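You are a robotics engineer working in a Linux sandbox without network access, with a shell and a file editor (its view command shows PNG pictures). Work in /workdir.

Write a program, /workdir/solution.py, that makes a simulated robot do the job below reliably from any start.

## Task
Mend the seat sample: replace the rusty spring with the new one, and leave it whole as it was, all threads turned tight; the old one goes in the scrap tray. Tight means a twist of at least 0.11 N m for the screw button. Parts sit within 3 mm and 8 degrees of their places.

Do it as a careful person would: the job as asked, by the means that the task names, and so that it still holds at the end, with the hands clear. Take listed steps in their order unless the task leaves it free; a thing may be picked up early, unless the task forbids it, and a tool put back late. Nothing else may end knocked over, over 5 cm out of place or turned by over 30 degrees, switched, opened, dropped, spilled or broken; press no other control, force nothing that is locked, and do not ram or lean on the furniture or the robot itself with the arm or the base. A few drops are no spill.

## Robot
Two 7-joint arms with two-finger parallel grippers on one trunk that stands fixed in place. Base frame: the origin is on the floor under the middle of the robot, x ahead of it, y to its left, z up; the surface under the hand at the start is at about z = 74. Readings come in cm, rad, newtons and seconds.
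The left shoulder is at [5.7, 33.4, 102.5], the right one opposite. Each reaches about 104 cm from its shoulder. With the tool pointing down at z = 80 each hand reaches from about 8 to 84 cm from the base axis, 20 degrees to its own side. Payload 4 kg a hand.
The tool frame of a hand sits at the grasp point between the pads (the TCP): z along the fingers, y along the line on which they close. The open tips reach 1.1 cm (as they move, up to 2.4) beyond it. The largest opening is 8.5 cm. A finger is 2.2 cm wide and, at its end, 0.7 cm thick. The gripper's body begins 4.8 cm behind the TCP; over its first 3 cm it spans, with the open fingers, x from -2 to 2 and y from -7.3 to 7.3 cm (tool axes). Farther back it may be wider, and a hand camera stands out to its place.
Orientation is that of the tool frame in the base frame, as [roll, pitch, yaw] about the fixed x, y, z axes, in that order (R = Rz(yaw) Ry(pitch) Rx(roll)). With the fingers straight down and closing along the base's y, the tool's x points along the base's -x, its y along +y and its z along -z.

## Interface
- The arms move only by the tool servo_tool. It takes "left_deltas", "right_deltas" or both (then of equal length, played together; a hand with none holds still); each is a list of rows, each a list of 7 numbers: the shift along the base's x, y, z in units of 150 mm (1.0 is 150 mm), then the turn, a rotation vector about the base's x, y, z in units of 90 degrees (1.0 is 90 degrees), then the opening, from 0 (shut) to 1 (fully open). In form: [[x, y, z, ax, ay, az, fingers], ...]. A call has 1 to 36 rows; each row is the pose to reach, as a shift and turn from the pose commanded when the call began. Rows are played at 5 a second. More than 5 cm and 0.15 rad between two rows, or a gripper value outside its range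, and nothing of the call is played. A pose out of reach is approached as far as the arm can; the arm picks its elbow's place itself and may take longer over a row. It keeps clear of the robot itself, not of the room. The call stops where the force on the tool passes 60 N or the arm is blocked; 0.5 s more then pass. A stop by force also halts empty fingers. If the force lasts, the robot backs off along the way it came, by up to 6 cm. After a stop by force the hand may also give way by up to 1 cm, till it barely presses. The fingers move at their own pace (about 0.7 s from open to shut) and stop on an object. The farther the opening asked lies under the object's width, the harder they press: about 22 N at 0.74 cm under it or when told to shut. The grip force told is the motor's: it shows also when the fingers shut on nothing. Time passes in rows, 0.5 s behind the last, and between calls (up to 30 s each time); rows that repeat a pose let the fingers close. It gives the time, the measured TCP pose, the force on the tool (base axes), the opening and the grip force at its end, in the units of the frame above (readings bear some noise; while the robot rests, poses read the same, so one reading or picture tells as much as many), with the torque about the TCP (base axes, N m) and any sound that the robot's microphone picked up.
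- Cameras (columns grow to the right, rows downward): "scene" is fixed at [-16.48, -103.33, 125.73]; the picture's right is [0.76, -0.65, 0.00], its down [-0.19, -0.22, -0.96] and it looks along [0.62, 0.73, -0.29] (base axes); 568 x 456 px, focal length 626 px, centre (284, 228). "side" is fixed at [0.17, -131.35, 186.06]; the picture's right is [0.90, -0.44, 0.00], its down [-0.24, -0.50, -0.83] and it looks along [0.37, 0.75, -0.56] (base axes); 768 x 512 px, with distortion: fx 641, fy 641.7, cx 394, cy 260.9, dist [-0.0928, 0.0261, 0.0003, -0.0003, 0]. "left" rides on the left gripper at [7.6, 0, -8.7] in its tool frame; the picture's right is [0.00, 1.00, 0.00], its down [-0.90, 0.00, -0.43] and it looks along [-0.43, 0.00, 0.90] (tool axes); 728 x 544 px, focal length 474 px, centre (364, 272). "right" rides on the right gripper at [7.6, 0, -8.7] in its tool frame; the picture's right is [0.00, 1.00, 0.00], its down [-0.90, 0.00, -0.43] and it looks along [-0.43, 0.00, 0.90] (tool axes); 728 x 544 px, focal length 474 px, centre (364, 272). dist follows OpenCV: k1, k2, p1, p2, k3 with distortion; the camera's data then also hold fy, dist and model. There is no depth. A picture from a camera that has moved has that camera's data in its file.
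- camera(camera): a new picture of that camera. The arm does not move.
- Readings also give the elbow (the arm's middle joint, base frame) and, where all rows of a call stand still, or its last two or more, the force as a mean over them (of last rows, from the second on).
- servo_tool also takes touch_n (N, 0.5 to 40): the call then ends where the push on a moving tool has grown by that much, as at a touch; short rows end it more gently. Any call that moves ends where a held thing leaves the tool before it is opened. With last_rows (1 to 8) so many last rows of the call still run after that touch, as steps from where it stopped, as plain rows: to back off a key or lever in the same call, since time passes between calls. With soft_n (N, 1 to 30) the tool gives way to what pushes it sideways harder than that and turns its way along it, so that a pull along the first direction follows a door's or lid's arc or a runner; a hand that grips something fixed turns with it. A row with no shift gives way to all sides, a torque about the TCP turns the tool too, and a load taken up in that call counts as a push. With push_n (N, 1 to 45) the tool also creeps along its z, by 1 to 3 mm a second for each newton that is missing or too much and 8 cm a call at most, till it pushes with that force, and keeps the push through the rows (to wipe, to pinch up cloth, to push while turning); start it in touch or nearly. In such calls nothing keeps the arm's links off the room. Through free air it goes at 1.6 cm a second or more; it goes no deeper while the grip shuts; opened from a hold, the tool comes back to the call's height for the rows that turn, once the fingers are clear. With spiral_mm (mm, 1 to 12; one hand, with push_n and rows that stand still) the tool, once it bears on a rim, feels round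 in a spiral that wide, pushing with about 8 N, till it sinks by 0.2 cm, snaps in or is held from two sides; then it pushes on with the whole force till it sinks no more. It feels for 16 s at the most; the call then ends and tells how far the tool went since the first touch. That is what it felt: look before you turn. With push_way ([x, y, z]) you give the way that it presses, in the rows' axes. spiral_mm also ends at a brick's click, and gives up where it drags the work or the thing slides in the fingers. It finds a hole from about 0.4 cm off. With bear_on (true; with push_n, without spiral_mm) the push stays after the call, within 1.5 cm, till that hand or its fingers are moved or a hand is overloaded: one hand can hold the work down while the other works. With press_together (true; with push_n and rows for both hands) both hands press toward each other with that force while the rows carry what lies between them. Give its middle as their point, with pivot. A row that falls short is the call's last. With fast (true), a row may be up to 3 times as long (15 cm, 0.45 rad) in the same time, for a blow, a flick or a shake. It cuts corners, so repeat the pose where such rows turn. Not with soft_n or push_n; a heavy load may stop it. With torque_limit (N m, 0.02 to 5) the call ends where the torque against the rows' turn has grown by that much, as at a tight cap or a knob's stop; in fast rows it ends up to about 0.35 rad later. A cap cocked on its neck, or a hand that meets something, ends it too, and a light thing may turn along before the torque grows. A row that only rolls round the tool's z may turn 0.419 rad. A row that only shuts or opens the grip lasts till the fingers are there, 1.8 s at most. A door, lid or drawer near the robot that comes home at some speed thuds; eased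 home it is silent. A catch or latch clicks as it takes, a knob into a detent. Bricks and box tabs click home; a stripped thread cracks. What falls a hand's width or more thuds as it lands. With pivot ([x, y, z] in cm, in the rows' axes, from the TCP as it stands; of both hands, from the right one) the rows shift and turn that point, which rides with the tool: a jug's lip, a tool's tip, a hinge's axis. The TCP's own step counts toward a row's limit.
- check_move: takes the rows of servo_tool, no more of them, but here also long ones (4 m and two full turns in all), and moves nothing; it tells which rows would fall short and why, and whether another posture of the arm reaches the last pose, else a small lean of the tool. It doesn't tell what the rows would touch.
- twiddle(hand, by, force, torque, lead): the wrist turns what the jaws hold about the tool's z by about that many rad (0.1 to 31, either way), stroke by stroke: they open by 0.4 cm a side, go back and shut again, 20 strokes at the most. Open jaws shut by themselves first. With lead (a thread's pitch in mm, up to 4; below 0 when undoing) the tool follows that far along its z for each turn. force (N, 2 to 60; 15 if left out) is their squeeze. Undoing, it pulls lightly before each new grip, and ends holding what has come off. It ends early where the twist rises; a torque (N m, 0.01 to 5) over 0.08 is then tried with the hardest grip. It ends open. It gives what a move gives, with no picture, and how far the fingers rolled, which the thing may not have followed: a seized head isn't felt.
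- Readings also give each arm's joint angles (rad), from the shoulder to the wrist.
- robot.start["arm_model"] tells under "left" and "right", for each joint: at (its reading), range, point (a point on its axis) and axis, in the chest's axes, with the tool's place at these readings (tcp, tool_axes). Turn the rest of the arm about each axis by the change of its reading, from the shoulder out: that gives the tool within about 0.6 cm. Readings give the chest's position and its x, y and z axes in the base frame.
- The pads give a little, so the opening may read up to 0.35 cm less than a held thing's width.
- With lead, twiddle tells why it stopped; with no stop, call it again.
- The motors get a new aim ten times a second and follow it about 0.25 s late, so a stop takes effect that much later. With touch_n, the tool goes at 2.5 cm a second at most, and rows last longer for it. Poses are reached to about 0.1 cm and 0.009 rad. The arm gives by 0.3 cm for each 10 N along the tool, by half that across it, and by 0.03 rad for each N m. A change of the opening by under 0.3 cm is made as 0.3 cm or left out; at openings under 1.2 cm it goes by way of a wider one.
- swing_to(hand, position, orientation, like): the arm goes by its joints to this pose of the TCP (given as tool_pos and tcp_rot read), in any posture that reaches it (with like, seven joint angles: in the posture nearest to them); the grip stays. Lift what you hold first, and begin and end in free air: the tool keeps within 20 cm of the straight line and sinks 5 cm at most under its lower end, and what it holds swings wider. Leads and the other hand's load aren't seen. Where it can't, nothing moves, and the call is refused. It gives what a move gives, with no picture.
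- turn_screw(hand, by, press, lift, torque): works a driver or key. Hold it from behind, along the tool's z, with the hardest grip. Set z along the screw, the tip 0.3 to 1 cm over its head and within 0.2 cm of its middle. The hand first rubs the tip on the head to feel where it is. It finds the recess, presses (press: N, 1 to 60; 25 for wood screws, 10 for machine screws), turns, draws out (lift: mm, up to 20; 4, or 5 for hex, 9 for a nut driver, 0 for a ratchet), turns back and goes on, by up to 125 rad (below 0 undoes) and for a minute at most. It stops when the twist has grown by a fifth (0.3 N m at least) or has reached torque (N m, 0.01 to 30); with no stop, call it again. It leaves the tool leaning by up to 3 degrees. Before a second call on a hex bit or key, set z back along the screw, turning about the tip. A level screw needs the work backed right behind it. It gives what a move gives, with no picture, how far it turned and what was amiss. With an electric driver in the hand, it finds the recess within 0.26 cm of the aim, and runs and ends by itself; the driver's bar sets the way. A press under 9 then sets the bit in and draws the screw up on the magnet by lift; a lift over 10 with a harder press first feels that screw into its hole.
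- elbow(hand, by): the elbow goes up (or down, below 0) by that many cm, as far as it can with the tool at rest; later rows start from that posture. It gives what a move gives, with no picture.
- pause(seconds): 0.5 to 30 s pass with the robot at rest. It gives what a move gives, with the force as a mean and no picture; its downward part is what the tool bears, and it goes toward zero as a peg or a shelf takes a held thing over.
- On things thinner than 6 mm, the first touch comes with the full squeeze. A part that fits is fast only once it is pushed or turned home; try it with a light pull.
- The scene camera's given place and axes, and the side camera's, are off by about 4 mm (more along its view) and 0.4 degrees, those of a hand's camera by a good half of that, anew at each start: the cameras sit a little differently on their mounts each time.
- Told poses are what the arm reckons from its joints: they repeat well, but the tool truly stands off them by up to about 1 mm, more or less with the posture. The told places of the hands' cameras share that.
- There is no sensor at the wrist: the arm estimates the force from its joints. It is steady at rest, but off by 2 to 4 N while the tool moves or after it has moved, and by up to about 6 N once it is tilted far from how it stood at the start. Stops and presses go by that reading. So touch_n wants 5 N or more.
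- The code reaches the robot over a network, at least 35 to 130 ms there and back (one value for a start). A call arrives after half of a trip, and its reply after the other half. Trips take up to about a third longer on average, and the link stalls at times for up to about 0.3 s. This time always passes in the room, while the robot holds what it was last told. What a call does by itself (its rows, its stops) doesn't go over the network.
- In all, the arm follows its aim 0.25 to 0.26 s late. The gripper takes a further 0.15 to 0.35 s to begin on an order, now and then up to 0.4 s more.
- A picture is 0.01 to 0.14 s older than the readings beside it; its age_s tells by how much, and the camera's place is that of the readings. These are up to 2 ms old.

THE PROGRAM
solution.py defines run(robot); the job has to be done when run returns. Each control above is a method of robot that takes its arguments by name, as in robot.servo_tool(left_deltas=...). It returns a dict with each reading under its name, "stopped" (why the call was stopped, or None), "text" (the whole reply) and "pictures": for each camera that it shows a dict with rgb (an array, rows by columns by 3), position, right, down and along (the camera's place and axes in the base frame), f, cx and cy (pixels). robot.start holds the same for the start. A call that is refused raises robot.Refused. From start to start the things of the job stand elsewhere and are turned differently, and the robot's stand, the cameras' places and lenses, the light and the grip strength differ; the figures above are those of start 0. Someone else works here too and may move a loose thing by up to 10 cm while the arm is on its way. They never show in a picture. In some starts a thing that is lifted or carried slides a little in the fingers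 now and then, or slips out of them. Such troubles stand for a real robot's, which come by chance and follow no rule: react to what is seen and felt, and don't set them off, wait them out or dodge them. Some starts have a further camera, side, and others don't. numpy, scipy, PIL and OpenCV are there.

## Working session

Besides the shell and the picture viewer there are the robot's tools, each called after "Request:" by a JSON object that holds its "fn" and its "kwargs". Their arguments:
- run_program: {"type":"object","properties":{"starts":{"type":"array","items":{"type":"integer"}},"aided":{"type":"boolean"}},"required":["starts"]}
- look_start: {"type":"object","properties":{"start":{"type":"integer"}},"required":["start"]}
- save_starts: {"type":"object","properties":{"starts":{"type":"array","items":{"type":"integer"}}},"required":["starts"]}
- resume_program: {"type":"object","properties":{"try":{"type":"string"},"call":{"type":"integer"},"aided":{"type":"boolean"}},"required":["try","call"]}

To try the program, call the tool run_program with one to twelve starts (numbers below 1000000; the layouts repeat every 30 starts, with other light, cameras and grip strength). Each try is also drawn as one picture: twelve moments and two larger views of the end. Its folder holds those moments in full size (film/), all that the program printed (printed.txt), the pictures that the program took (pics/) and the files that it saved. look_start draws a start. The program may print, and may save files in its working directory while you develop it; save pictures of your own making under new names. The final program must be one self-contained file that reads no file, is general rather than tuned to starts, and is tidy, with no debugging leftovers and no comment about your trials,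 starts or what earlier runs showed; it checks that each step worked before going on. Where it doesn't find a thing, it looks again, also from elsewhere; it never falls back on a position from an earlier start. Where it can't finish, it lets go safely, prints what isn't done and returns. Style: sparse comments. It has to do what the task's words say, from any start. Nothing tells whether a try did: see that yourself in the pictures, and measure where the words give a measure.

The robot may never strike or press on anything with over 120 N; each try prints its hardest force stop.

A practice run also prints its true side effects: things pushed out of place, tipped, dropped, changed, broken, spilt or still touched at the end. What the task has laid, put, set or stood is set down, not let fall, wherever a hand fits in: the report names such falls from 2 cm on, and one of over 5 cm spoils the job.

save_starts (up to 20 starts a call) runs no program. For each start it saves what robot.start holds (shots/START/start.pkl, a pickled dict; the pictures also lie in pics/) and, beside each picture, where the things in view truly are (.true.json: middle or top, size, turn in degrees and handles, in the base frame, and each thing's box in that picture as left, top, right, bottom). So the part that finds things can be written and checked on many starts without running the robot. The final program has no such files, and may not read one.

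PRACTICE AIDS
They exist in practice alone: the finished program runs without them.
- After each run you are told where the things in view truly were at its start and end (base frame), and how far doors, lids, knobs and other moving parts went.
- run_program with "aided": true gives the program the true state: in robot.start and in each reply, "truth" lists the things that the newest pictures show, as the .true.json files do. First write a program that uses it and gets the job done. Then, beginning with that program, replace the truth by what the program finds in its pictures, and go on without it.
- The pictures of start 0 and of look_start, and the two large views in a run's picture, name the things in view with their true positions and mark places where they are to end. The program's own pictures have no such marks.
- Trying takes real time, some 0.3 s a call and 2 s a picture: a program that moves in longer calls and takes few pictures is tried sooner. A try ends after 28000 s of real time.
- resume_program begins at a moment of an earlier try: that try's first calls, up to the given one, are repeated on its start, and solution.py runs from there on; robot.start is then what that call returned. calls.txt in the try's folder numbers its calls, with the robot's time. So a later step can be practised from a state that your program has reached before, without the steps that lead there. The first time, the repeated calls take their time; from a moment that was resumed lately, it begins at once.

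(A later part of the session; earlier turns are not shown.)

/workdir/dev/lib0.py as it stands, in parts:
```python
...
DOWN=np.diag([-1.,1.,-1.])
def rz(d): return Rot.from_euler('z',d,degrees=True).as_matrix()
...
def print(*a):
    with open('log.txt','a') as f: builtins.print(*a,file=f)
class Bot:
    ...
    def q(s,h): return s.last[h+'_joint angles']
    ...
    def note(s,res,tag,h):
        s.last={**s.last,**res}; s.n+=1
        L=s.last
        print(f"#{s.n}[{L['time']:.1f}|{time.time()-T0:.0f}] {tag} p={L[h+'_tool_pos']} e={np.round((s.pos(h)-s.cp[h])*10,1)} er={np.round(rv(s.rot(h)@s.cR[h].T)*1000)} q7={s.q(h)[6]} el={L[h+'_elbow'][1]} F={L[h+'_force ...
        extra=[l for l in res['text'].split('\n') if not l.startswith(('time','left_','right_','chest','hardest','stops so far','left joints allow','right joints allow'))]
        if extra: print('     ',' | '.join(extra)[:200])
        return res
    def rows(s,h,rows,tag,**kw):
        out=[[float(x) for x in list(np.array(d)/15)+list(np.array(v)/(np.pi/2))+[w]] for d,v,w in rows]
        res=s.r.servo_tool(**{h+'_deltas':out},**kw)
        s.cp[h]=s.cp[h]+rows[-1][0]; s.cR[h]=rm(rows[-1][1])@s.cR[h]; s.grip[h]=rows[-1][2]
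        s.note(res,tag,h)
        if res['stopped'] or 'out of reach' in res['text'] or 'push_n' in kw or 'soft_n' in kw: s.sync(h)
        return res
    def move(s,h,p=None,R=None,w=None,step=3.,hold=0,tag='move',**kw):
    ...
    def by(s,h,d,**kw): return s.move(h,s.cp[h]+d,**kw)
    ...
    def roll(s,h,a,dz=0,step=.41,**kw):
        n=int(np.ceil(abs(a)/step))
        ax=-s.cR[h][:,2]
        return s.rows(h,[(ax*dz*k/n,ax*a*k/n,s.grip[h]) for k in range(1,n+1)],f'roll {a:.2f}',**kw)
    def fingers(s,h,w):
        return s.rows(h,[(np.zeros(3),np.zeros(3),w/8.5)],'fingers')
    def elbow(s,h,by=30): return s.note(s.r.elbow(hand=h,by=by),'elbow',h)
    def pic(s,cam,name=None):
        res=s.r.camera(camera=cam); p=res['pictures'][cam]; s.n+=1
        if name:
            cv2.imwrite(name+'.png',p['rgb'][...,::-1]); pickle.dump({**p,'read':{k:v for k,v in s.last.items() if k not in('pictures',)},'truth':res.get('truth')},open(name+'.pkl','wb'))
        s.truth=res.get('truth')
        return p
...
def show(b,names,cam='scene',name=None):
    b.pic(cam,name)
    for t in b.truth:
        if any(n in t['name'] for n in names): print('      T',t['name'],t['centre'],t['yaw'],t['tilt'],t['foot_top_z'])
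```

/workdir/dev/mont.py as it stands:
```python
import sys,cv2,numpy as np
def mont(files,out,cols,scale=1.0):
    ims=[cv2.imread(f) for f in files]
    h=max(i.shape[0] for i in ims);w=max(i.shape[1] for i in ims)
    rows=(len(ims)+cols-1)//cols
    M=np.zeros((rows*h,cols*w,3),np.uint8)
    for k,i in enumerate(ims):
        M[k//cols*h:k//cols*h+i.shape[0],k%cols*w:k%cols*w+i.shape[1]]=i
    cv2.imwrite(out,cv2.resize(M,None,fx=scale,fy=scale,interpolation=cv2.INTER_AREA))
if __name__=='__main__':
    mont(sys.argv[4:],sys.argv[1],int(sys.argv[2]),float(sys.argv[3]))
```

```bash
cd /workdir; cat runs/009*/log.txt | grep -v 'stopped in row'| sed 's/q7=[^ ]*//;s/ \+/ /g' | cut -c1-200 | awk 'NR<62 || /STOP|fingers|  T|^ /'
```

```text
#1[239.9|2] move p=[60.38, 15.47, 104.07] e=[-1.2 -0.3 0.7] er=[-5. -8. -2.] el=32.49 F=[1.1, -1.0, -0.2] T=[0.09, 0.15, 0.09] w=8.53 gf=0.0 
#2[243.2|3] roll 3.14 p=[60.49, 15.49, 103.96] e=[-0.1 -0.1 -0.4] er=[5. 8. 0.] el=15.31 F=[0.8, -0.1, -1.3] T=[-0.04, 0.1, 0.04] w=8.53 gf=0.1 
#3[245.2|4] elbow p=[60.46, 15.51, 104.02] e=[-0.4 0.1 0.2] er=[ 5. 8. -2.] el=22.09 F=[0.2, -0.5, -1.1] T=[0.05, 0.02, 0.1] w=8.53 gf=0.1 
 left hand out of reach, approached as far as the arm can: row 1
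#4[245.9|5] move p=[60.44, 15.51, 104.02] e=[-0.6 0.1 0.2] er=[ 5. 8. -2.] el=22.09 F=[0.4, -0.4, -1.1] T=[0.04, 0.03, 0.09] w=8.53 gf=0.1 
#6[247.5|7] move p=[60.45, 15.47, 93.19] e=[-0.5 -0.3 0.9] er=[ 3. 8. -2.] el=21.41 F=[-0.1, -1.7, 0.2] T=[0.12, -0.12, 0.06] w=7.03 gf=0.1 
#8[248.7|10] fingers p=[60.45, 15.48, 93.18] e=[-0.5 -0.2 0.8] er=[ 5. 8. -2.] el=21.41 F=[0.8, -1.1, 0.0] T=[0.03, -0.01, 0.09] w=5.52 gf=21.9 
#10[250.8|14] move p=[60.47, 15.5, 97.57] e=[-0.3 0. 0.7] er=[ 5. 6. -2.] el=21.79 F=[0.7, -1.0, -1.0] T=[-0.02, 0.09, 0.05] w=5.52 gf=21.8 
 T cover pad [60.4, 8.6, 96.1] -90.0 0 [95.1, 97.0]
#13[251.8|17] OFF 0.13 0 0 p=[60.64, 15.53, 96.3] e=[0.1 0.3 0. ] er=[ 5. 8. -2.] el=21.71 F=[1.4, -1.6, -0.6] T=[0.15, 0.15, 0.17] w=5.52 gf=22.3 
#14[253.4|19] move p=[60.58, 15.54, 94.51] e=[-0.5 0.4 -0.4] er=[ 5. 9. -2.] el=21.52 F=[0.2, -2.0, -0.1] T=[0.22, 0.04, 0.11] w=5.52 gf=21.5 
#15[260.1|31] wiggle p=[60.57, 15.5, 94.05] e=[-0.6 0. 0. ] er=[ 5. 8. -7.] el=21.41 F=[-0.2, 0.4, 0.3] T=[-0.04, -0.06, 0.01] w=5.52 gf=21.8 
 T cover pad [60.5, 8.5, 92.6] -90.0 0 [91.7, 93.5]
#17[261.4|33] move p=[60.56, 15.57, 96.35] e=[-0.7 0.7 0.5] er=[ 5. 8. -7.] el=21.7 F=[0.9, -1.3, -1.3] T=[0.15, 0.15, -0.02] w=5.52 gf=21.4 
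#18[262.2|34] OFF 0 0.17 0 p=[60.5, 15.61, 96.31] e=[ 0. -0.6 0.1] er=[ 5. 8. -7.] el=21.8 F=[0.0, -1.5, -1.7] T=[0.15, 0.08, 0.03] w=5.52 gf=21.6 
#19[263.8|37] move p=[60.49, 15.58, 94.95] e=[-0.1 -0.9 4. ] er=[ 5. 6. -5.] el=21.6 F=[0.4, -3.3, -0.2] T=[-0.05, 0.02, 0.16] w=5.52 gf=21.3 
#20[270.6|58] wiggle p=[60.49, 15.57, 94.1] e=[-0.1 -1. 0.5] er=[ 2. 6. -5.] el=21.5 F=[1.3, -4.2, -1.0] T=[0.01, 0.06, 0.08] w=5.52 gf=21.8 
 T cover pad [60.4, 8.6, 92.7] -90.0 1 [91.6, 93.8]
#22[271.8|62] move p=[60.48, 15.71, 96.29] e=[-0.2 0.4 -0.1] er=[ 5. 6. -4.] el=21.8 F=[-0.8, -0.8, -1.5] T=[0.05, -0.1, 0.06] w=5.52 gf=22.2 
#23[272.6|62] OFF -0.1 -0.1 0 p=[60.37, 15.35, 96.34] e=[-0.3 -0.5 0.4] er=[ 5. 6. -6.] el=21.6 F=[0.2, -0.5, -0.2] T=[0.0, 0.09, 0.08] w=5.52 gf=22.3 
#24[274.2|66] move p=[60.4, 15.4, 94.64] e=[0. 0. 0.9] er=[ 5. 4. -2.] el=21.42 F=[2.6, -1.8, 0.4] T=[0.15, 0.11, 0.16] w=5.52 gf=22.1 
#25[281.0|88] wiggle p=[60.4, 15.37, 94.43] e=[ 0. -0.3 3.8] er=[16. 6. -2.] el=21.19 F=[0.6, -1.4, 7.7] T=[0.55, 0.02, 0.2] w=5.52 gf=22.0 
 T cover pad [60.4, 8.4, 92.8] -90.0 1 [91.6, 94.0]
#27[282.3|92] move p=[60.31, 15.4, 96.28] e=[-0.9 0. -0.2] er=[ 5. 9. -2.] el=21.59 F=[0.5, -0.3, -1.8] T=[0.01, 0.07, 0.05] w=5.52 gf=21.5 
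#28[283.0|93] OFF 0 0 0.4 p=[60.48, 15.49, 96.33] e=[-0.2 -0.1 0.3] er=[ 5. 9. -9.] el=21.59 F=[-0.2, -0.5, -0.8] T=[-0.02, -0.02, 0.01] w=5.52 gf=22.2 
#29[284.6|95] move p=[60.47, 15.54, 94.49] e=[-0.3 0.4 -0.6] er=[ 5. 9. -9.] el=21.5 F=[-0.4, -0.5, -0.3] T=[0.05, -0.06, 0.09] w=5.52 gf=21.0 
#30[291.4|109] wiggle p=[60.48, 15.46, 94.11] e=[-0.2 -0.4 0.6] er=[ 5. 8. -3.] el=21.3 F=[0.8, -0.3, -1.6] T=[0.08, 0.08, 0.07] w=5.52 gf=21.7 
 T cover pad [60.5, 8.5, 92.6] -90.0 1 [91.5, 93.6]
#32[292.6|111] move p=[60.47, 15.51, 96.4] e=[-0.3 0.1 1. ] er=[ 7. 7. -4.] el=21.6 F=[0.0, -1.4, -1.8] T=[0.14, -0.03, 0.03] w=5.52 gf=21.6 
#33[293.4|112] OFF 0.1 0 -0.3 p=[60.62, 15.53, 96.32] e=[0.2 0.3 0.2] er=[ 7. 8. -1.] el=21.59 F=[-0.3, -0.4, -1.1] T=[-0.07, -0.1, 0.02] w=5.52 gf=21.3 
#34[295.0|113] move p=[60.57, 15.48, 94.53] e=[-0.3 -0.2 -0.2] er=[ 7. 8. -1.] el=21.4 F=[0.6, -0.8, 0.0] T=[-0.01, 0.13, 0.12] w=5.52 gf=22.0 
#35[301.8|134] wiggle p=[60.56, 15.52, 94.04] e=[-0.4 0.2 -0.1] er=[ 3. 6. -4.] el=21.41 F=[-0.3, -0.1, 0.6] T=[-0.13, 0.05, 0.37] w=5.52 gf=22.5 
 T cover pad [60.5, 8.6, 92.5] -90.0 1 [91.5, 93.5]
#37[303.2|139] move p=[60.55, 15.53, 96.35] e=[-0.5 0.3 0.5] er=[ 3. 6. -6.] el=21.69 F=[-0.5, -0.9, -1.4] T=[0.1, -0.04, 0.07] w=5.52 gf=22.1 
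#38[304.0|139] SPI 0.13 0 0 p=[60.54, 15.52, 96.3] e=[-0.9 0.2 0. ] er=[ 3. 6. -9.] el=21.7 F=[-0.7, -1.1, -1.5] T=[0.13, -0.05, 0.06] w=5.52 gf=21.7 
#39[305.6|141] move p=[60.58, 15.5, 94.68] e=[-0.5 0. 0.3] er=[5. 7. 0.] el=21.4 F=[0.4, -1.3, 0.4] T=[0.13, 0.0, 0.1] w=5.52 gf=21.9 
#40[322.9|214] spiral p=[60.45, 15.41, 93.14] e=[ -1.8 -0.9 -15.1] er=[5. 7. 0.] el=21.08 F=[1.0, -2.0, 1.8] T=[0.17, 0.02, 0.06] w=5.52 gf=22.2 STOP
 T cover pad [60.4, 8.4, 91.7] -90.0 0 [90.8, 92.6]
#42[324.3|219] move p=[60.4, 15.39, 96.32] e=[-0.5 -0.2 0.2] er=[0. 0. 0.] el=21.5 F=[0.0, -1.5, -2.3] T=[0.18, -0.06, 0.0] w=5.52 gf=21.7 
#43[325.1|220] SPI 0 0.17 0 p=[60.44, 15.65, 96.29] e=[-0.6 -0.2 -0.1] er=[2. 1. 0.] el=21.68 F=[0.5, -0.7, -2.7] T=[0.05, 0.0, 0.12] w=5.52 gf=22.1 
#44[326.7|224] move p=[60.49, 15.6, 94.61] e=[-0.1 -0.7 -0.4] er=[-0. 1. 0.] el=21.49 F=[1.0, -3.7, 1.0] T=[0.21, 0.08, 0.17] w=5.52 gf=21.9 
#45[332.5|242] spiral p=[60.44, 15.42, 93.13] e=[ -0.6 -2.5 -15.2] er=[5. 8. 0.] el=21.09 F=[0.2, -0.4, 3.0] T=[-0.02, -0.04, 0.16] w=5.52 gf=21.9 STOP
 T cover pad [60.4, 8.5, 91.7] -90.0 0 [90.8, 92.6]
#47[334.0|247] move p=[60.48, 15.47, 96.19] e=[ 0.4 0.5 -1.1] er=[-0. 1. 0.] el=21.5 F=[2.1, -0.1, -2.0] T=[-0.02, 0.25, 0.05] w=5.52 gf=22.0 
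#48[334.7|248] SPI 0 0 0.4 p=[60.47, 15.47, 96.16] e=[-0.3 -0.3 -1.4] er=[2. 2. 1.] el=21.5 F=[-0.1, -1.7, -1.2] T=[0.14, 0.06, 0.12] w=5.52 gf=22.0 
#49[336.3|250] move p=[60.58, 15.5, 94.62] e=[ 0.8 0. -0.3] er=[-16. 1. 0.] el=21.68 F=[0.7, 0.0, 2.3] T=[-0.51, 0.18, -0.01] w=5.48 gf=21.3 
#50[338.9|258] spiral p=[60.48, 15.53, 93.89] e=[-0.2 0.3 -7.6] er=[-12. 0. 3.] el=21.59 F=[1.8, -2.4, -0.5] T=[0.22, 0.08, 0.11] w=5.48 gf=21.8 STOP
 T cover pad [60.5, 8.6, 93.1] -89.0 5 [90.8, 95.4]
#52[340.2|262] move p=[60.46, 15.52, 96.37] e=[-0.2 -0.1 0.7] er=[-2. -2. 4.] el=21.79 F=[0.3, -1.0, -0.9] T=[0.07, 0.12, 0.04] w=5.48 gf=21.9 
#53[341.2|263] move p=[60.55, 15.45, 97.49] e=[ 0.5 -0.5 -0.1] er=[-7. 6. 3.] el=21.79 F=[1.0, -0.6, -0.3] T=[0.01, 0.13, 0.04] w=5.48 gf=22.2 
#55[343.2|267] move p=[45.05, 15.52, 97.57] e=[0.5 0.2 0.7] er=[-7. 4. 3.] el=24.81 F=[0.7, -0.6, -0.6] T=[0.03, 0.11, 0.05] w=5.48 gf=22.3 
#56[345.3|269] move p=[44.97, 15.53, 77.15] e=[-0.3 0.3 0.5] er=[-7. 2. 3.] el=19.29 F=[0.2, -1.3, -0.1] T=[0.2, 0.12, 0.19] w=5.48 gf=21.1 
#57[346.6|271] move p=[45.03, 15.5, 76.98] e=[ 0.3 0. 11.8] er=[-2. 1. 4.] el=19.1 F=[0.1, -1.3, -0.5] T=[0.17, 0.12, 0.08] w=5.48 gf=21.6 STOP
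#58[348.0|272] fingers p=[45.03, 15.5, 76.98] e=[0. 0. 0.] er=[ 2. -2. 0.] el=19.01 F=[0.1, -1.4, -0.3] T=[0.09, 0.11, 0.06] w=6.99 gf=0.1 
#59[349.2|273] move p=[45.01, 15.51, 84.87] e=[0.1 0.1 0.7] er=[ 0. -2. 0.] el=21.01 F=[1.1, -2.0, -0.3] T=[0.3, 0.15, 0.11] w=6.99 gf=0.0 
#61[351.2|276] move p=[44.95, 15.5, 100.01] e=[-0.5 0. 0.1] er=[ 0. -2. 0.] el=25.0 F=[-0.1, -1.2, 0.7] T=[0.02, -0.1, 0.11] w=6.99 gf=0.0 
#62[353.0|278] move p=[60.5, 15.5, 99.91] e=[ 0. 0. -0.9] er=[-0. 3. 4.] el=21.58 F=[0.8, -1.9, -0.4] T=[0.11, 0.17, 0.07] w=6.99 gf=0.0 
#64[354.3|280] move p=[60.5, 15.5, 91.54] e=[0. 0. 0.4] er=[-2. -1. 2.] el=20.6 F=[0.8, -0.9, 0.0] T=[0.06, 0.25, 0.1] w=6.99 gf=0.1 
#65[355.4|283] fingers p=[60.51, 15.5, 91.58] e=[0.1 0. 0.8] er=[-2. -2. 2.] el=20.6 F=[1.1, -1.0, 0.9] T=[-0.04, 0.21, 0.05] w=4.37 gf=6.9 
#67[357.9|290] move p=[60.45, 15.47, 97.54] e=[-0.5 -0.3 0.4] er=[-2. -2. 2.] el=21.31 F=[0.2, -0.4, -1.6] T=[-0.06, 0.07, 0.07] w=4.33 gf=6.7 
#69[359.8|293] move p=[44.93, 15.45, 97.48] e=[-0.7 -0.5 -0.2] er=[-2. -4. 2.] el=24.4 F=[0.2, -1.4, -0.5] T=[0.24, 0.03, 0.06] w=4.33 gf=6.1 
#71[363.5|298] move p=[44.95, 15.45, 78.16] e=[-0.5 -0.5 5.6] er=[-2. -2. 3.] el=18.99 F=[0.0, -1.4, 1.0] T=[0.08, -0.12, 0.11] w=4.33 gf=6.5 STOP
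#72[364.6|300] fingers p=[44.96, 15.45, 78.16] e=[0.1 0. 0. ] er=[0. 0. 0.] el=18.99 F=[0.2, -1.4, 0.7] T=[0.14, -0.1, 0.15] w=7.08 gf=0.1 
#79[372.3|311] fingers p=[60.51, 15.5, 89.9] e=[0.1 0. 2. ] er=[-0. -0. -7.] el=20.2 F=[-0.8, -0.5, 2.9] T=[0.07, 0.0, -0.02] w=4.37 gf=7.5 
#85[380.8|324] move p=[45.02, 15.54, 79.9] e=[0.2 0.4 7. ] er=[ 0. 2. -6.] el=19.2 F=[-0.5, -1.8, 0.9] T=[0.26, -0.07, 0.19] w=4.37 gf=7.4 STOP
#86[382.1|326] fingers p=[45.01, 15.54, 79.9] e=[-0.1 0. 0. ] er=[0. 0. 0.] el=19.2 F=[-0.4, -1.8, 0.2] T=[0.22, -0.05, 0.17] w=6.99 gf=0.1 
#93[389.4|334] fingers p=[60.52, 15.49, 88.67] e=[ 0.2 -0.1 1.7] er=[2. 4. 0.] el=19.7 F=[-1.2, -0.8, 1.9] T=[0.12, -0.05, 0.03] w=4.56 gf=10.9 
#99[398.1|349] move p=[45.06, 15.48, 81.64] e=[ 0.6 -0.2 6.4] er=[-0. 2. 1.] el=19.4 F=[0.5, -0.7, 1.4] T=[0.09, 0.16, 0.2] w=4.51 gf=12.1 STOP
#100[399.3|350] fingers p=[45.06, 15.48, 81.64] e=[0. 0. 0.] er=[0. 0. 0.] el=19.4 F=[0.4, -0.9, 0.8] T=[0.02, 0.14, 0.19] w=7.08 gf=0.1 
 T felt pad [45.0, 8.5, 79.8] -90.0 0 [79.2, 80.4]
 T firm foam pad [45.0, 8.6, 78.3] -90.0 0 [77.4, 79.2]
 T soft foam pad [44.9, 8.5, 76.6] -90.0 0 [75.8, 77.4]
 T cover pad [45.0, 8.5, 74.9] -90.0 0 [74.0, 75.8]
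```

```bash
cd /workdir/runs/009_start0; python3 ../../dev/mont.py /tmp/m1.png 4 0.66 v0.png v1.png p1.png t_0.13_0_0.png over1.png g1.png h1.png h2.png h3.png park3.png bare0.png bare1.png
```

```text
(no output)
```

View /tmp/m1.png

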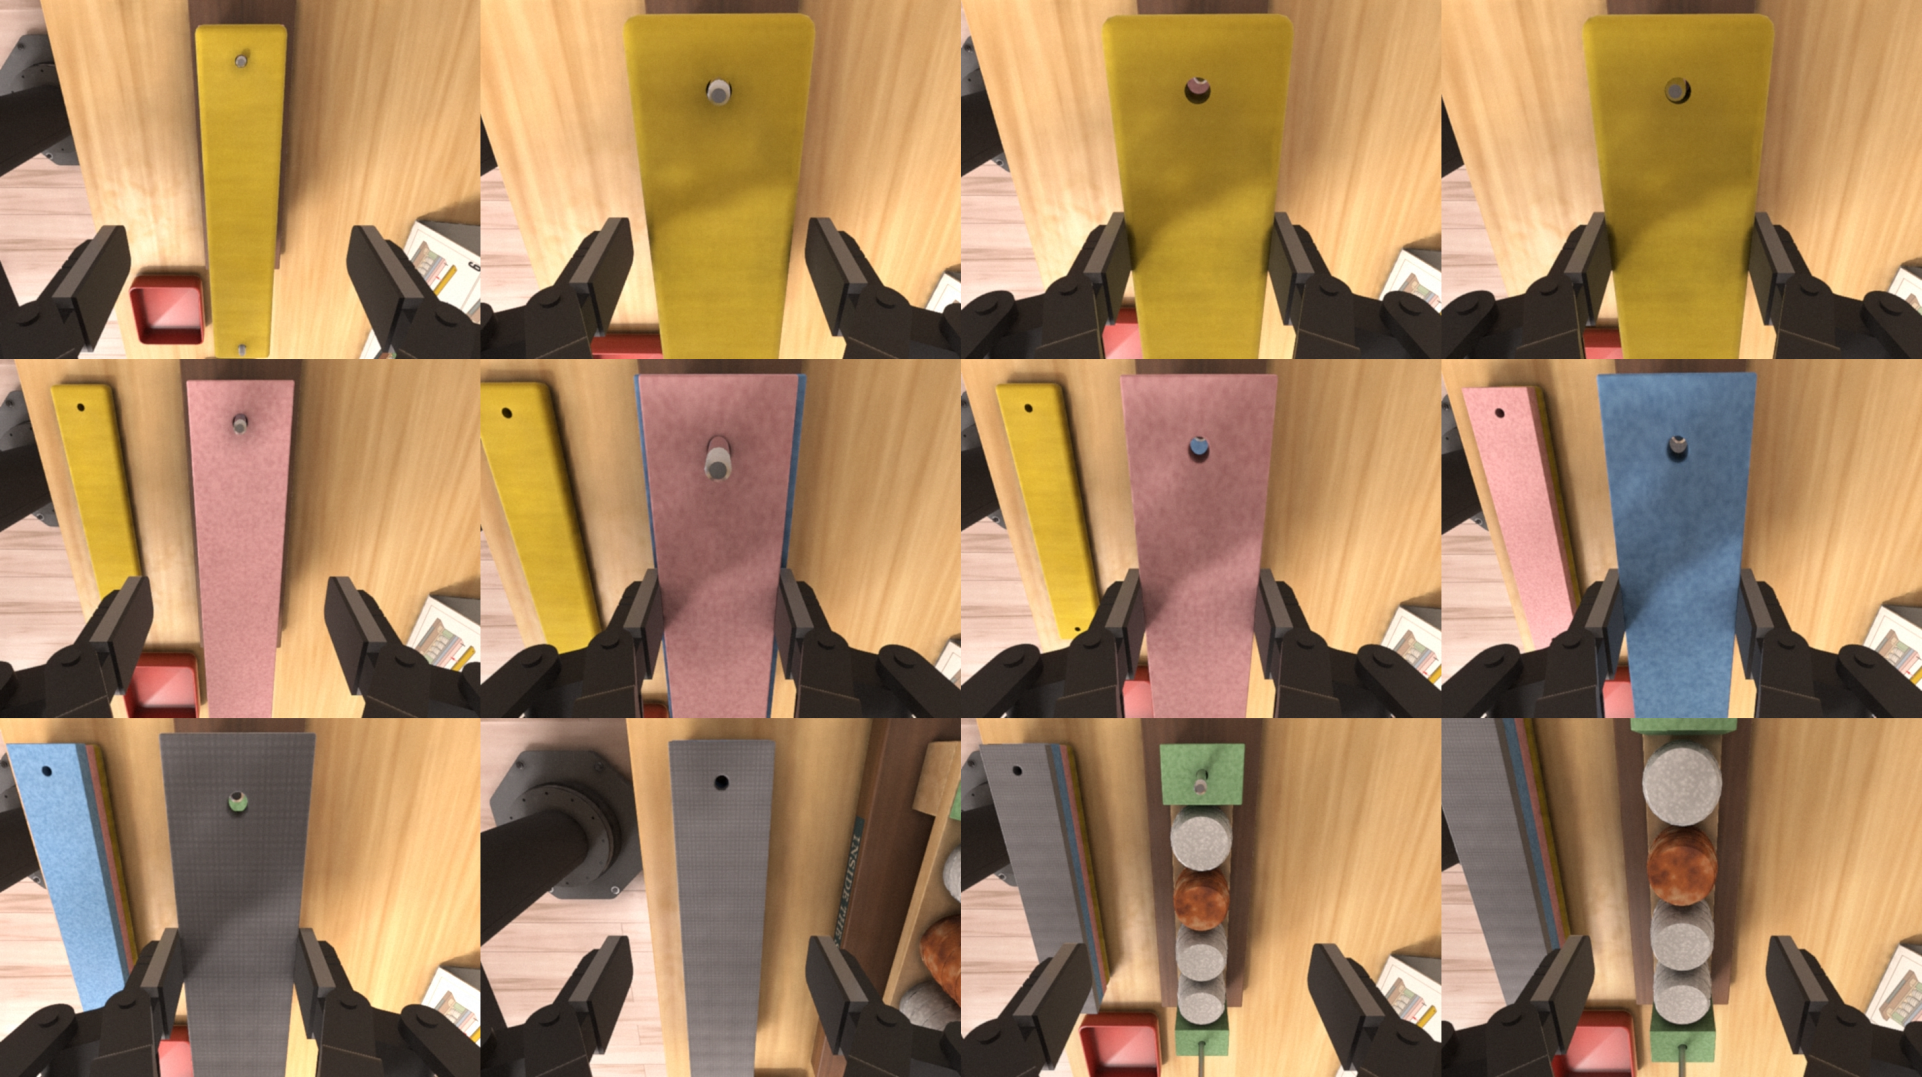

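```bash
cd /workdir
cat > dev/e7.py <<'E'
def run(robot):
    b=Bot(robot); h='left'
    R=rz(90)@DOWN
    rng=np.random.default_rng(0)
    P=np.array([60.5,21.3,98])
    b.move(h,P,R)
    for k in range(14):
        d=rng.normal(size=3)*(.15 if k%2 else 1.); v=rng.normal(size=3)*(.003 if k%2 else .02)
        b.rows(h,[(d,v,1),(d,v,1),(0*d,0*v,1),(0*d,0*v,1)],'jog'); b.pic(h,f'n{k}')
    b.move(h,[47.9,28,98],R,w=4.5); b.move(h,[47.9,28,82]); b.pic(h,'btn0'); b.move(h,[47.9,28,76.65]); b.pic(h,'btn1'); b.fingers(h,2.0); b.pic(h,'btn2')
    b.move(h,[47.9,28,99]); b.move(h,[60.5,21.3,99]); b.pic(h,'btn3')
    for dx,dy in [(0,0),(.1,0),(0,.2),(.2,0),(0,.3),(.4,0)]:
        b.move(h,[60.5+dx,21.3+dy,96.6],R,tag=f'OFF {dx} {dy}')
        b.move(h,[60.5+dx,21.3+dy,95.4],step=.1,touch_n=5)
        show(b,['button'],'scene')
        b.move(h,[60.5,21.3,96.6],R)
    b.roll(h,b.q(h)[6]+2.8)
    b.move(h,[60.6,21.3,96.6]); 
    b.move(h,[60.6,21.3,95.4],step=.1,touch_n=5)
    b.by(h,[0,0,-.15])
    for k in range(9):
        r=b.roll(h,-5.6,dz=-.089,torque_limit=0.3)
        show(b,['button'],'scene')
        if r['stopped']: break
        if k==0:
            b.by(h,[0,0,.4],hold=2,tag='pull'); b.by(h,[0,0,-.25])
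        b.fingers(h,4.2); b.roll(h,5.6); b.fingers(h,2.0)
    b.fingers(h,4.2)
    b.note(robot.twiddle(hand=h,by=3,force=30,torque=.2,lead=1.0),'twiddle',h)
    show(b,['button'],'scene')
E
cat dev/lib0.py dev/e7.py > solution.py
```

```text
(no output)
```

Request:
{"fn": "resume_program", "kwargs": {"try": "007_start0", "call": 87, "aided": true}}

```text
start 0: the program ran to its end; ended at 411 s after 104 calls; force stops 0; side effects: none; picture: runs/010_start0/film.png
truly, at the start (base frame, cm): frame block middle [60.5, 21.3, 77.9], turned -90.0 degrees; frame block middle [60.5, -4.3, 77.9], turned -90.0 degrees; seat slat middle [60.5, 8.5, 80.1], turned -90.0 degrees; spring middle [60.5, 16.6, 83.2], turned -90.0 degrees; spring middle [58.0, 32.7, 77.0], turned 35.0 degrees; spring middle [60.5, 5.8, 83.2], turned -90.0 degrees; spring middle [60.5, 0.4, 83.2], turned -90.0 degrees; edge foam block middle [60.5, 21.3, 83.2], turned -90.0 degrees; edge foam block middle [60.5, -4.3, 83.2], turned -90.0 degrees; felt pad middle [60.5, 8.5, 86.8], turned -90.0 degrees; firm foam pad middle [60.5, 8.5, 88.3], turned -90.0 degrees; soft foam pad middle [60.5, 8.5, 90.0], turned -90.0 degrees; cover pad middle [60.5, 8.5, 91.7], turned -90.0 degrees; screw button middle [60.5, 21.3, 93.4], turned -90.0 degrees; screw button middle [60.5, -4.3, 93.4], turned -90.0 degrees; rusty spring middle [60.5, 11.2, 83.2], turned -90.0 degrees
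truly, at the end (base frame, cm): frame block middle [60.5, 21.3, 77.9], turned -90.0 degrees; frame block middle [60.5, -4.3, 77.9], turned -90.0 degrees; seat slat middle [60.5, 8.5, 80.1], turned -90.0 degrees; spring middle [60.5, 16.6, 83.2], turned -90.0 degrees; spring middle [58.0, 32.7, 77.0], turned 35.0 degrees; spring middle [60.5, 5.8, 83.2], turned -90.0 degrees; spring middle [60.5, 0.4, 83.2], turned -90.0 degrees; edge foam block middle [60.5, 21.3, 83.2], turned -90.0 degrees; edge foam block middle [60.5, -4.3, 83.2], turned -90.0 degrees; felt pad middle [60.5, 8.5, 86.8], turned -90.0 degrees; firm foam pad middle [60.5, 8.5, 88.3], turned -90.0 degrees; soft foam pad middle [60.5, 8.5, 90.0], turned -90.0 degrees; cover pad middle [60.5, 8.5, 91.7], turned -90.0 degrees; screw button middle [50.1, 32.3, 74.9], turned 131.0 degrees; screw button middle [60.5, 21.3, 93.4], turned -96.0 degrees; rusty spring middle [60.5, 11.2, 83.2], turned -90.0 degrees
```

```bash
cd /workdir; cat runs/010*/log.txt | grep -v '32.3, 74.9'| sed 's/ \+/ /g;s/stopped in row//' | cut -c1-200 | awk 'NR>15' | grep -v '^#.* fingers'
```

```text
#30[262.9|29] move p=[47.86, 28.05, 98.06] e=[-0.4 0.5 0.6] er=[ -2. -11. -3.] q7=1.178 el=39.89 F=[1.1, -0.8, -0.4] T=[0.09, 0.09, 0.05] w=4.51 gf=0.1 
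#31[264.7|31] move p=[47.84, 27.98, 81.93] e=[-0.6 -0.2 -0.7] er=[-2. -5. -3.] q7=0.998 el=39.99 F=[-0.2, -0.4, 0.0] T=[-0.08, 0.0, 0.14] w=4.51 gf=0.0 
#33[265.9|32] move p=[47.86, 27.97, 76.69] e=[-0.4 -0.3 0.4] er=[-0. -7. -5.] q7=0.93 el=39.12 F=[0.8, -0.6, 0.3] T=[-0.09, 0.11, 0.07] w=4.51 gf=0.1 
#37[269.7|37] move p=[47.9, 27.97, 99.1] e=[ 0. -0.3 1. ] er=[-2. -7. -3.] q7=1.18 el=39.91 F=[0.9, -1.4, 0.0] T=[0.12, 0.1, 0.0] w=3.04 gf=19.5 
#38[271.2|39] move p=[60.47, 21.29, 98.97] e=[-0.3 -0.1 -0.3] er=[-0. -5. -5.] q7=1.096 el=36.2 F=[-0.7, -1.3, -0.3] T=[0.06, -0.09, 0.02] w=3.04 gf=20.2 
#40[272.1|41] OFF 0 0 p=[60.45, 21.27, 96.6] e=[-0.5 -0.3 0. ] er=[-2. -7. -5.] q7=1.084 el=36.3 F=[1.1, -0.7, -0.1] T=[0.01, 0.19, 0.09] w=3.04 gf=19.9 
#41[274.5|45] move p=[60.49, 21.35, 95.87] e=[-0.1 0.5 4.7] er=[-2. -7. -5.] q7=1.08 el=36.4 F=[0.5, -1.2, 0.1] T=[0.12, 0.11, 0.16] w=3.04 gf=19.6 STOP
  9 (left hand): the force on the tool changed by as much as was asked; the commanded pose now lies on the row's line, as far along as the tool got
 T screw button [60.5, 21.3, 94.0] 120.0 0 [93.2, 94.9]
#43[275.4|49] move p=[60.49, 21.06, 96.92] e=[-0.1 -2.4 3.2] er=[ -3. -12. 2.] q7=1.077 el=36.2 F=[0.3, -1.4, 1.8] T=[0.13, 0.12, -0.05] w=3.04 gf=19.2 
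#44[276.1|50] OFF 0.1 0 p=[60.59, 21.25, 96.6] e=[-0.1 -0.5 0. ] er=[-2. -5. 2.] q7=1.08 el=36.3 F=[0.1, -0.8, -0.1] T=[0.02, -0.01, 0.21] w=3.04 gf=19.2 
#45[278.5|55] move p=[60.52, 21.36, 95.87] e=[-0.8 0.6 4.7] er=[ 0. -2. 2.] q7=1.077 el=36.32 F=[-2.0, -0.9, 2.2] T=[0.23, 0.09, 0.11] w=3.04 gf=19.4 STOP
  9 (left hand): the force on the tool changed by as much as was asked; the commanded pose now lies on the row's line, as far along as the tool got
 T screw button [60.5, 21.3, 94.0] 120.0 0 [93.2, 94.9]
#47[279.4|58] move p=[60.63, 21.02, 96.97] e=[ 1.3 -2.8 3.7] er=[ -4. -11. 2.] q7=1.08 el=36.21 F=[0.3, -0.6, 1.0] T=[-0.05, 0.07, 0.0] w=3.04 gf=19.3 
#48[280.1|59] OFF 0 0.2 p=[60.63, 21.39, 96.63] e=[ 1.3 -1.1 0.3] er=[ 0. -2. 4.] q7=1.084 el=36.29 F=[0.3, 0.0, -0.5] T=[-0.04, 0.03, 0.01] w=3.04 gf=20.0 
#49[282.9|66] move p=[60.51, 21.35, 95.86] e=[ 0.1 -1.5 4.6] er=[-0. 0. 2.] q7=1.079 el=36.3 F=[0.1, -0.6, 0.7] T=[-0.07, -0.04, 0.1] w=3.04 gf=19.6 STOP
  11 (left hand): the force on the tool changed by as much as was asked; the commanded pose now lies on the row's line, as far along as the tool got
 T screw button [60.5, 21.3, 94.0] 119.0 0 [93.2, 94.9]
#51[283.8|71] move p=[60.59, 21.33, 96.86] e=[0.9 0.3 2.6] er=[-2. -8. 4.] q7=1.082 el=36.3 F=[0.5, -1.0, 0.0] T=[0.1, 0.11, 0.04] w=3.04 gf=19.6 
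#52[284.5|72] OFF 0.2 0 p=[60.7, 21.37, 96.61] e=[0. 0.7 0.1] er=[-0. 0. 2.] q7=1.086 el=36.21 F=[-0.9, -1.0, 0.3] T=[0.13, -0.23, 0.16] w=3.04 gf=19.0 
#53[287.0|79] move p=[60.74, 21.34, 96.1] e=[0.4 0.4 7. ] er=[-0. 0. 2.] q7=1.084 el=36.22 F=[1.5, -0.1, 0.8] T=[-0.04, 0.28, 0.1] w=3.04 gf=20.1 STOP
  9 (left hand): the force on the tool changed by as much as was asked; the commanded pose now lies on the row's line, as far along as the tool got
 T screw button [60.8, 21.3, 94.3] 119.0 0 [93.4, 95.2]
#55[287.8|83] move p=[60.55, 21.33, 96.61] e=[0.5 0.3 0.1] er=[ 0. 0. -5.] q7=1.093 el=36.19 F=[0.1, -0.5, -1.0] T=[0.03, 0.07, 0.13] w=3.04 gf=19.6 
#56[288.6|84] OFF 0 0.3 p=[60.53, 21.59, 96.63] e=[ 0.3 -0.1 0.3] er=[ 0. 0. -5.] q7=1.096 el=36.4 F=[-0.4, -0.1, -1.6] T=[-0.05, -0.1, 0.0] w=3.04 gf=19.4 
#57[290.9|91] move p=[60.48, 21.58, 96.11] e=[-0.2 -0.2 7.1] er=[-0. -0. -6.] q7=1.093 el=36.39 F=[0.7, -1.2, 0.8] T=[0.16, 0.22, 0.11] w=3.04 gf=19.6 STOP
  8 (left hand): the force on the tool changed by as much as was asked; the commanded pose now lies on the row's line, as far along as the tool got
 T screw button [60.5, 21.5, 94.3] 119.0 0 [93.4, 95.2]
#59[291.8|95] move p=[60.59, 21.28, 96.66] e=[ 0.9 -0.2 0.6] er=[-0. 1. 2.] q7=1.086 el=36.09 F=[0.1, -0.3, -1.5] T=[-0.03, 0.07, -0.04] w=3.04 gf=19.4 
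#60[292.5|96] OFF 0.4 0 p=[60.93, 21.33, 96.53] e=[ 0.3 0.3 -0.7] er=[-0. 2. 2.] q7=1.089 el=36.1 F=[-0.4, -0.9, -0.9] T=[0.01, -0.01, 0.13] w=3.04 gf=19.7 
#61[294.8|100] move p=[60.96, 21.32, 96.12] e=[0.6 0.2 7.2] er=[-0. 2. 2.] q7=1.087 el=36.1 F=[0.2, -1.1, -0.1] T=[0.09, 0.06, 0.13] w=3.04 gf=19.8 STOP
  8 (left hand): the force on the tool changed by as much as was asked; the commanded pose now lies on the row's line, as far along as the tool got
 T screw button [61.0, 21.3, 94.3] 119.0 0 [93.4, 95.2]
#63[295.7|103] move p=[60.41, 21.33, 96.51] e=[-0.9 0.3 -0.9] er=[-0. 1. 2.] q7=1.084 el=36.21 F=[0.7, -1.0, -1.3] T=[-0.06, 0.15, 0.07] w=3.04 gf=19.9 
#64[299.6|109] roll 3.88 p=[60.52, 21.29, 96.59] e=[ 0.2 -0.1 -0.1] er=[ 4. -1. 1.] q7=-1.983 el=11.39 F=[-0.6, -1.8, -0.5] T=[0.18, -0.01, 0.05] w=3.04 gf=19.1 
#65[300.4|110] move p=[60.5, 21.3, 96.58] e=[-1. 0. -0.2] er=[ 3. 0. -2.] q7=-1.979 el=11.39 F=[-0.4, -1.9, -1.1] T=[0.22, -0.02, 0.09] w=3.04 gf=19.6 
#66[302.5|115] move p=[60.52, 21.35, 95.88] e=[-0.8 0.5 4.8] er=[ 3. 0. -2.] q7=-1.974 el=11.31 F=[1.0, 0.7, -1.1] T=[-0.01, 0.1, 0.17] w=3.04 gf=19.0 STOP
  8 (left hand): the force on the tool changed by as much as was asked; the commanded pose now lies on the row's line, as far along as the tool got
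#67[303.3|119] move p=[60.52, 21.35, 95.88] e=[0. 0. 1.5] er=[ 1. 1. -0.] q7=-1.974 el=11.31 F=[-1.4, 1.3, 1.6] T=[0.0, 0.13, 0.17] w=3.04 gf=20.2 
#68[308.6|146] roll -5.60 p=[60.48, 21.38, 95.76] e=[-0.4 0.3 1.2] er=[-2. -3. 3.] q7=2.48 el=44.41 F=[-3.5, 1.2, -1.1] T=[0.09, 0.2, 0.1] w=3.04 gf=20.0 
 T screw button [60.5, 21.3, 94.0] 21.0 0 [93.1, 94.8]
#70[309.9|152] pull p=[60.49, 21.38, 95.77] e=[-0.3 0.3 -2.7] er=[-4. -2. -4.] q7=2.487 el=44.41 F=[-3.2, 0.2, -7.4] T=[0.13, -0.05, 0.09] w=3.04 gf=18.8 
#71[310.6|155] move p=[60.49, 21.38, 95.77] e=[-0.3 0.3 -0.2] er=[-4. -2. -4.] q7=2.487 el=44.41 F=[-3.5, 0.6, -4.0] T=[0.13, 0.02, 0.08] w=3.04 gf=19.3 
#73[317.9|166] roll 5.60 p=[60.54, 21.26, 95.85] e=[ 0.2 -0.9 0.6] er=[-2. -4. 10.] q7=-1.93 el=9.71 F=[0.4, 0.0, -1.2] T=[-0.14, 0.04, 0.13] w=4.24 gf=0.0 
#75[324.4|195] roll -5.60 p=[60.58, 21.36, 95.72] e=[0.6 0.1 0.2] er=[-5. -4. -1.] q7=2.484 el=44.38 F=[-5.7, 0.5, -0.6] T=[0.01, 0.01, 0.1] w=3.09 gf=19.4 
 T screw button [60.5, 21.3, 93.9] 59.0 0 [93.0, 94.8]
#78[332.0|208] roll 5.60 p=[60.56, 21.25, 95.69] e=[ 0.4 -1. -0.1] er=[-2. -4. 7.] q7=-1.941 el=10.08 F=[0.0, -1.4, 0.0] T=[0.1, -0.01, 0.05] w=4.2 gf=0.0 
#80[339.4|244] roll -5.60 p=[60.58, 21.35, 95.57] e=[ 0.6 -0. -0.4] er=[-2. -7. 8.] q7=2.435 el=45.1 F=[2.9, 0.0, 0.2] T=[0.1, 0.08, 0.1] w=3.04 gf=19.5 
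 T screw button [60.5, 21.3, 93.8] 97.0 0 [92.9, 94.7]
#83[347.0|255] roll 5.60 p=[60.59, 21.28, 95.61] e=[ 0.7 -0.7 -0. ] er=[3. 3. 5.] q7=-1.984 el=11.38 F=[0.0, -0.7, -0.1] T=[-0.02, 0.07, 0.09] w=4.24 gf=0.1 
#85[353.6|291] roll -5.60 p=[60.53, 21.36, 95.48] e=[ 0.1 0.1 -0.4] er=[-2. -4. -4.] q7=2.47 el=44.71 F=[-2.0, -1.4, -0.2] T=[0.14, 0.2, 0.05] w=3.04 gf=20.5 
 T screw button [60.5, 21.3, 93.7] 136.0 0 [92.8, 94.6]
#88[360.2|302] roll 5.60 p=[60.59, 21.34, 95.58] e=[ 0.7 -0.1 0.6] er=[0. 0. 7.] q7=-1.981 el=11.39 F=[0.7, -1.3, 0.0] T=[0.09, 0.08, 0.08] w=4.16 gf=0.1 
#90[369.5|354] roll -5.60 p=[60.57, 21.36, 95.46] e=[0.5 0.1 0.2] er=[-4. -5. 6.] q7=2.459 el=44.69 F=[0.0, -1.8, -0.3] T=[0.09, 0.17, -0.01] w=3.09 gf=21.7 
 T screw button [60.5, 21.3, 93.6] 176.0 0 [92.7, 94.5]
#93[376.1|365] roll 5.60 p=[60.58, 21.37, 95.47] e=[0.6 0.2 0.3] er=[-1. -1. 7.] q7=-1.981 el=11.4 F=[1.6, -0.8, -1.1] T=[0.06, 0.23, 0.05] w=4.2 gf=0.1 
#95[382.5|395] roll -5.60 p=[60.5, 21.35, 95.33] e=[-0.2 -0. -0.2] er=[-3. -1. -1.] q7=2.463 el=44.7 F=[-2.8, 0.0, 1.1] T=[-0.09, 0.18, 0.08] w=3.09 gf=21.5 
 T screw button [60.5, 21.3, 93.5] -145.0 0 [92.6, 94.4]
#98[389.5|406] roll 5.60 p=[60.56, 21.33, 95.41] e=[ 0.4 -0.2 0.6] er=[-2. -4. 5.] q7=-1.979 el=11.39 F=[0.4, -2.4, -0.1] T=[0.24, 0.02, 0.18] w=4.2 gf=0.1 
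#100[396.5|436] roll -5.60 p=[60.49, 21.36, 95.25] e=[-0.3 0.1 -0.1] er=[ -4. -1. 397.] q7=2.168 el=42.61 F=[-1.7, 0.6, -0.9] T=[-0.33, 0.07, 0.07] w=3.04 gf=21.4 STOP
  14 (left hand): the torque grew by the amount asked; the commanded pose is now the measured one
 T screw button [60.5, 21.3, 93.4] -84.0 0 [92.5, 94.3]
#103[410.9|476] twiddle p=[60.48, 21.36, 95.24] e=[-0.1 0. -0.1] er=[ -1. -0. -187.] q7=2.344 el=42.89 F=[0.7, -1.6, -0.2] T=[0.18, 0.11, 0.11] w=4.56 gf=0.0 STOP
 fingers rolled: 0.035 | strokes: 2 | stopped: the twist at the wrist rose to the torque asked for
 T screw button [60.5, 21.3, 93.4] -96.0 0 [92.5, 94.3]
```

```bash
cd /workdir
cd runs/010_start0; python3 - <<'E'
import pickle,cv2,numpy as np
from scipy.spatial.transform import Rotation as Rot
np.set_printoptions(precision=2,suppress=True,linewidth=200)
P=[pickle.load(open(f'n{k}.pkl','rb')) for k in range(14)]
def proj(p,X):
    d=X-p['position']; return np.array([p['cx']+p['f']*(d@p['right'])/(d@p['along']),p['cy']+p['f']*(d@p['down'])/(d@p['along'])])
X=np.array([60.5,21.3,93.0])
u0=proj(P[0],X); print(u0)
g0=P[0]['rgb'][...,2].astype(np.float32)
x,y=u0.astype(int)
for p in P:
    g=p['rgb'][...,2].astype(np.float32)
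    W=np.array([[1,0,x-75],[0,1,y-40]],np.float32)
    _,W=cv2.findTransformECC(g0[y-40:y+70,x-75:x+75],g,W,cv2.MOTION_TRANSLATION,(3,100,1e-6),None,3)
    print('seen px',W[:,2]-[x-75,y-40],'told px',proj(p,X)-u0,p['read']['left_tool_pos'],p['read']['left_tcp_rot'],p['position'],p['age_s'])
print(np.array([p['read']['left_joint angles'] for p in P]).T.round(3).tolist())
E
```

```text
[367.05 298.21]
seen px [-0.   -0.01] told px [0. 0.] [60.49, 21.35, 98.07] [-3.129, -0.007, -1.573] [ 60.42  13.89 106.8 ] 0.04
seen px [-1.91  0.07] told px [-0.95 -0.04] [60.47, 21.31, 98.04] [-3.136, -0.002, -1.574] [ 60.47  13.82 106.74] 0.046
seen px [-0.81  1.48] told px [-0.88  1.45] [60.47, 21.29, 98.01] [-3.133, -0.002, -1.574] [ 60.42  13.79 106.7 ] 0.033
seen px [-0.04  0.85] told px [-0.17  0.56] [60.49, 21.32, 98.0] [-3.133, -0.002, -1.574] [ 60.44  13.83 106.68] 0.046
seen px [-0.64  1.68] told px [-0.62  1.5 ] [60.48, 21.28, 98.01] [-3.135, -0.002, -1.576] [ 60.44  13.78 106.7 ] 0.042
seen px [-0.61  1.82] told px [-0.63  1.8 ] [60.49, 21.28, 97.99] [-3.135, -0.002, -1.576] [ 60.45  13.78 106.68] 0.019
seen px [-0.99  0.85] told px [-0.75  0.89] [60.47, 21.3, 98.06] [-3.133, -0.003, -1.572] [ 60.44  13.81 106.77] 0.049
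seen px [-1.06  0.57] told px [-0.82  0.48] [60.47, 21.32, 98.06] [-3.133, -0.003, -1.574] [ 60.43  13.82 106.78] 0.035
seen px [0.48 0.96] told px [1.58 1.52] [60.52, 21.35, 98.04] [-3.131, -0.007, -1.574] [ 60.49  13.85 106.74] 0.032
seen px [-0.9   2.29] told px [-0.47  3.18] [60.48, 21.28, 98.04] [-3.133, -0.007, -1.574] [ 60.43  13.79 106.74] 0.029
seen px [-1.5   1.04] told px [-1.5   1.96] [60.45, 21.33, 98.06] [-3.131, -0.007, -1.574] [ 60.38  13.83 106.75] 0.049
seen px [-1.31  0.84] told px [-1.35  1.67] [60.45, 21.32, 98.07] [-3.131, -0.007, -1.574] [ 60.38  13.83 106.77] 0.045
seen px [-0.58  2.85] told px [-0.3   3.94] [60.48, 21.28, 98.01] [-3.131, -0.007, -1.574] [ 60.42  13.79 106.72] 0.022
seen px [-0.15  1.73] told px [0.22 2.68] [60.5, 21.32, 98.02] [-3.133, -0.007, -1.574] [ 60.44  13.83 106.73] 0.042
[[-0.105, -0.098, -0.096, -0.096, -0.094, -0.094, -0.096, -0.096, -0.098, -0.096, -0.096, -0.096, -0.105, -0.105], [0.712, 0.717, 0.714, 0.714, 0.716, 0.716, 0.714, 0.712, 0.712, 0.712, 0.709, 0.709, 0.716, 0.716], [-0.634, -0.63, -0.627, -0.627, -0.625, -0.625, -0.623, -0.623, -0.621, -0.621, -0.618, -0.618, -0.639, -0.639], [1.164, 1.155, 1.159, 1.159, 1.157, 1.157, 1.159, 1.161, 1.161, 1.161, 1.164, 1.164, 1.162, 1.162], [0.403, 0.407, 0.405, 0.405, 0.403, 0.403, 0.4, 0.4, 0.396, 0.396, 0.393, 0.393, 0.407, 0.407], [1.372, 1.384, 1.377, 1.377, 1.379, 1.379, 1.377, 1.375, 1.372, 1.374, 1.37, 1.37, 1.374, 1.375], [1.091, 1.091, 1.091, 1.093, 1.093, 1.093, 1.093, 1.094, 1.098, 1.096, 1.098, 1.098, 1.089, 1.091]]
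```

```bash
cd /workdir; tail -3 runs/009_start0/calls.txt; cat > dev/e8.py <<'E'
def run(robot):
    b=Bot(robot); h='left'
    b.move(h,[60.5,11.2,102]); b.roll(h,-np.pi); b.elbow(h)
    R=rz(90)@DOWN
    b.move(h,[60.5,11.2,100],R,w=7.5); b.pic(h,'s0')
    b.move(h,[60.5,11.2,84.0],R); b.pic(h,'s1')
    b.fingers(h,4.2); b.pic(h,'s2')
    b.by(h,[0,0,1.5],step=.3,hold=2); b.by(h,[0,0,14]); b.pic(h,'s3')
    b.move(h,[48.5,-18.5,99]); b.pic(h,'s4'); b.move(h,[48.5,-18.5,79.5]); b.move(h,[48.5,-18.5,77],touch_n=5,step=.3); b.fingers(h,7); b.by(h,[0,0,10]); b.pic(h,'s5')
    b.move(h,[48.5,-18.5,100]); b.move(h,[60.5,17,100]); b.pic(h,'peg0'); b.move(h,[60.5,17,97]); b.pic(h,'peg1');
    b.move(h,[60.5,17,100]); b.move(h,[58,32.7,100],DOWN); b.move(h,[58,32.7,88],w=7.5); b.pic(h,'n0')
    b.move(h,[58,32.7,77.8]); b.pic(h,'n1'); b.fingers(h,4.2); b.pic(h,'n2'); b.move(h,[58,32.7,100]); b.move(h,[60.5,11.2,100],R); b.pic(h,'n3')
    b.move(h,[60.5,11.2,86],R); b.pic(h,'n4')
    for dx,dy in [(0,0),(.1,0),(0,.15),(.2,0),(.3,0),(.45,0),(0,0)]:
        b.move(h,[60.5+dx,11.2+dy,85.5],R,tag=f'OFF {dx} {dy}')
        b.move(h,[60.5+dx,11.2+dy,83.5],step=.15,touch_n=6)
        b.pic(h)
        print([ (t['centre'],t['tilt']) for t in b.truth if t['name']=='spring' and abs(t['centre'][1]-11.2)<6])
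        if dx or dy: b.by(h,[0,0,1.5])
    b.fingers(h,7); b.by(h,[0,0,14]); b.pic(h,'n5')
    print([ (t['centre'],t['tilt']) for t in b.truth if t['name']=='spring'])
E
cat dev/lib0.py dev/e8.py > solution.py
```

```text
193 404.0 s camera
194 405.0 s servo_tool
195 405.1 s camera
```

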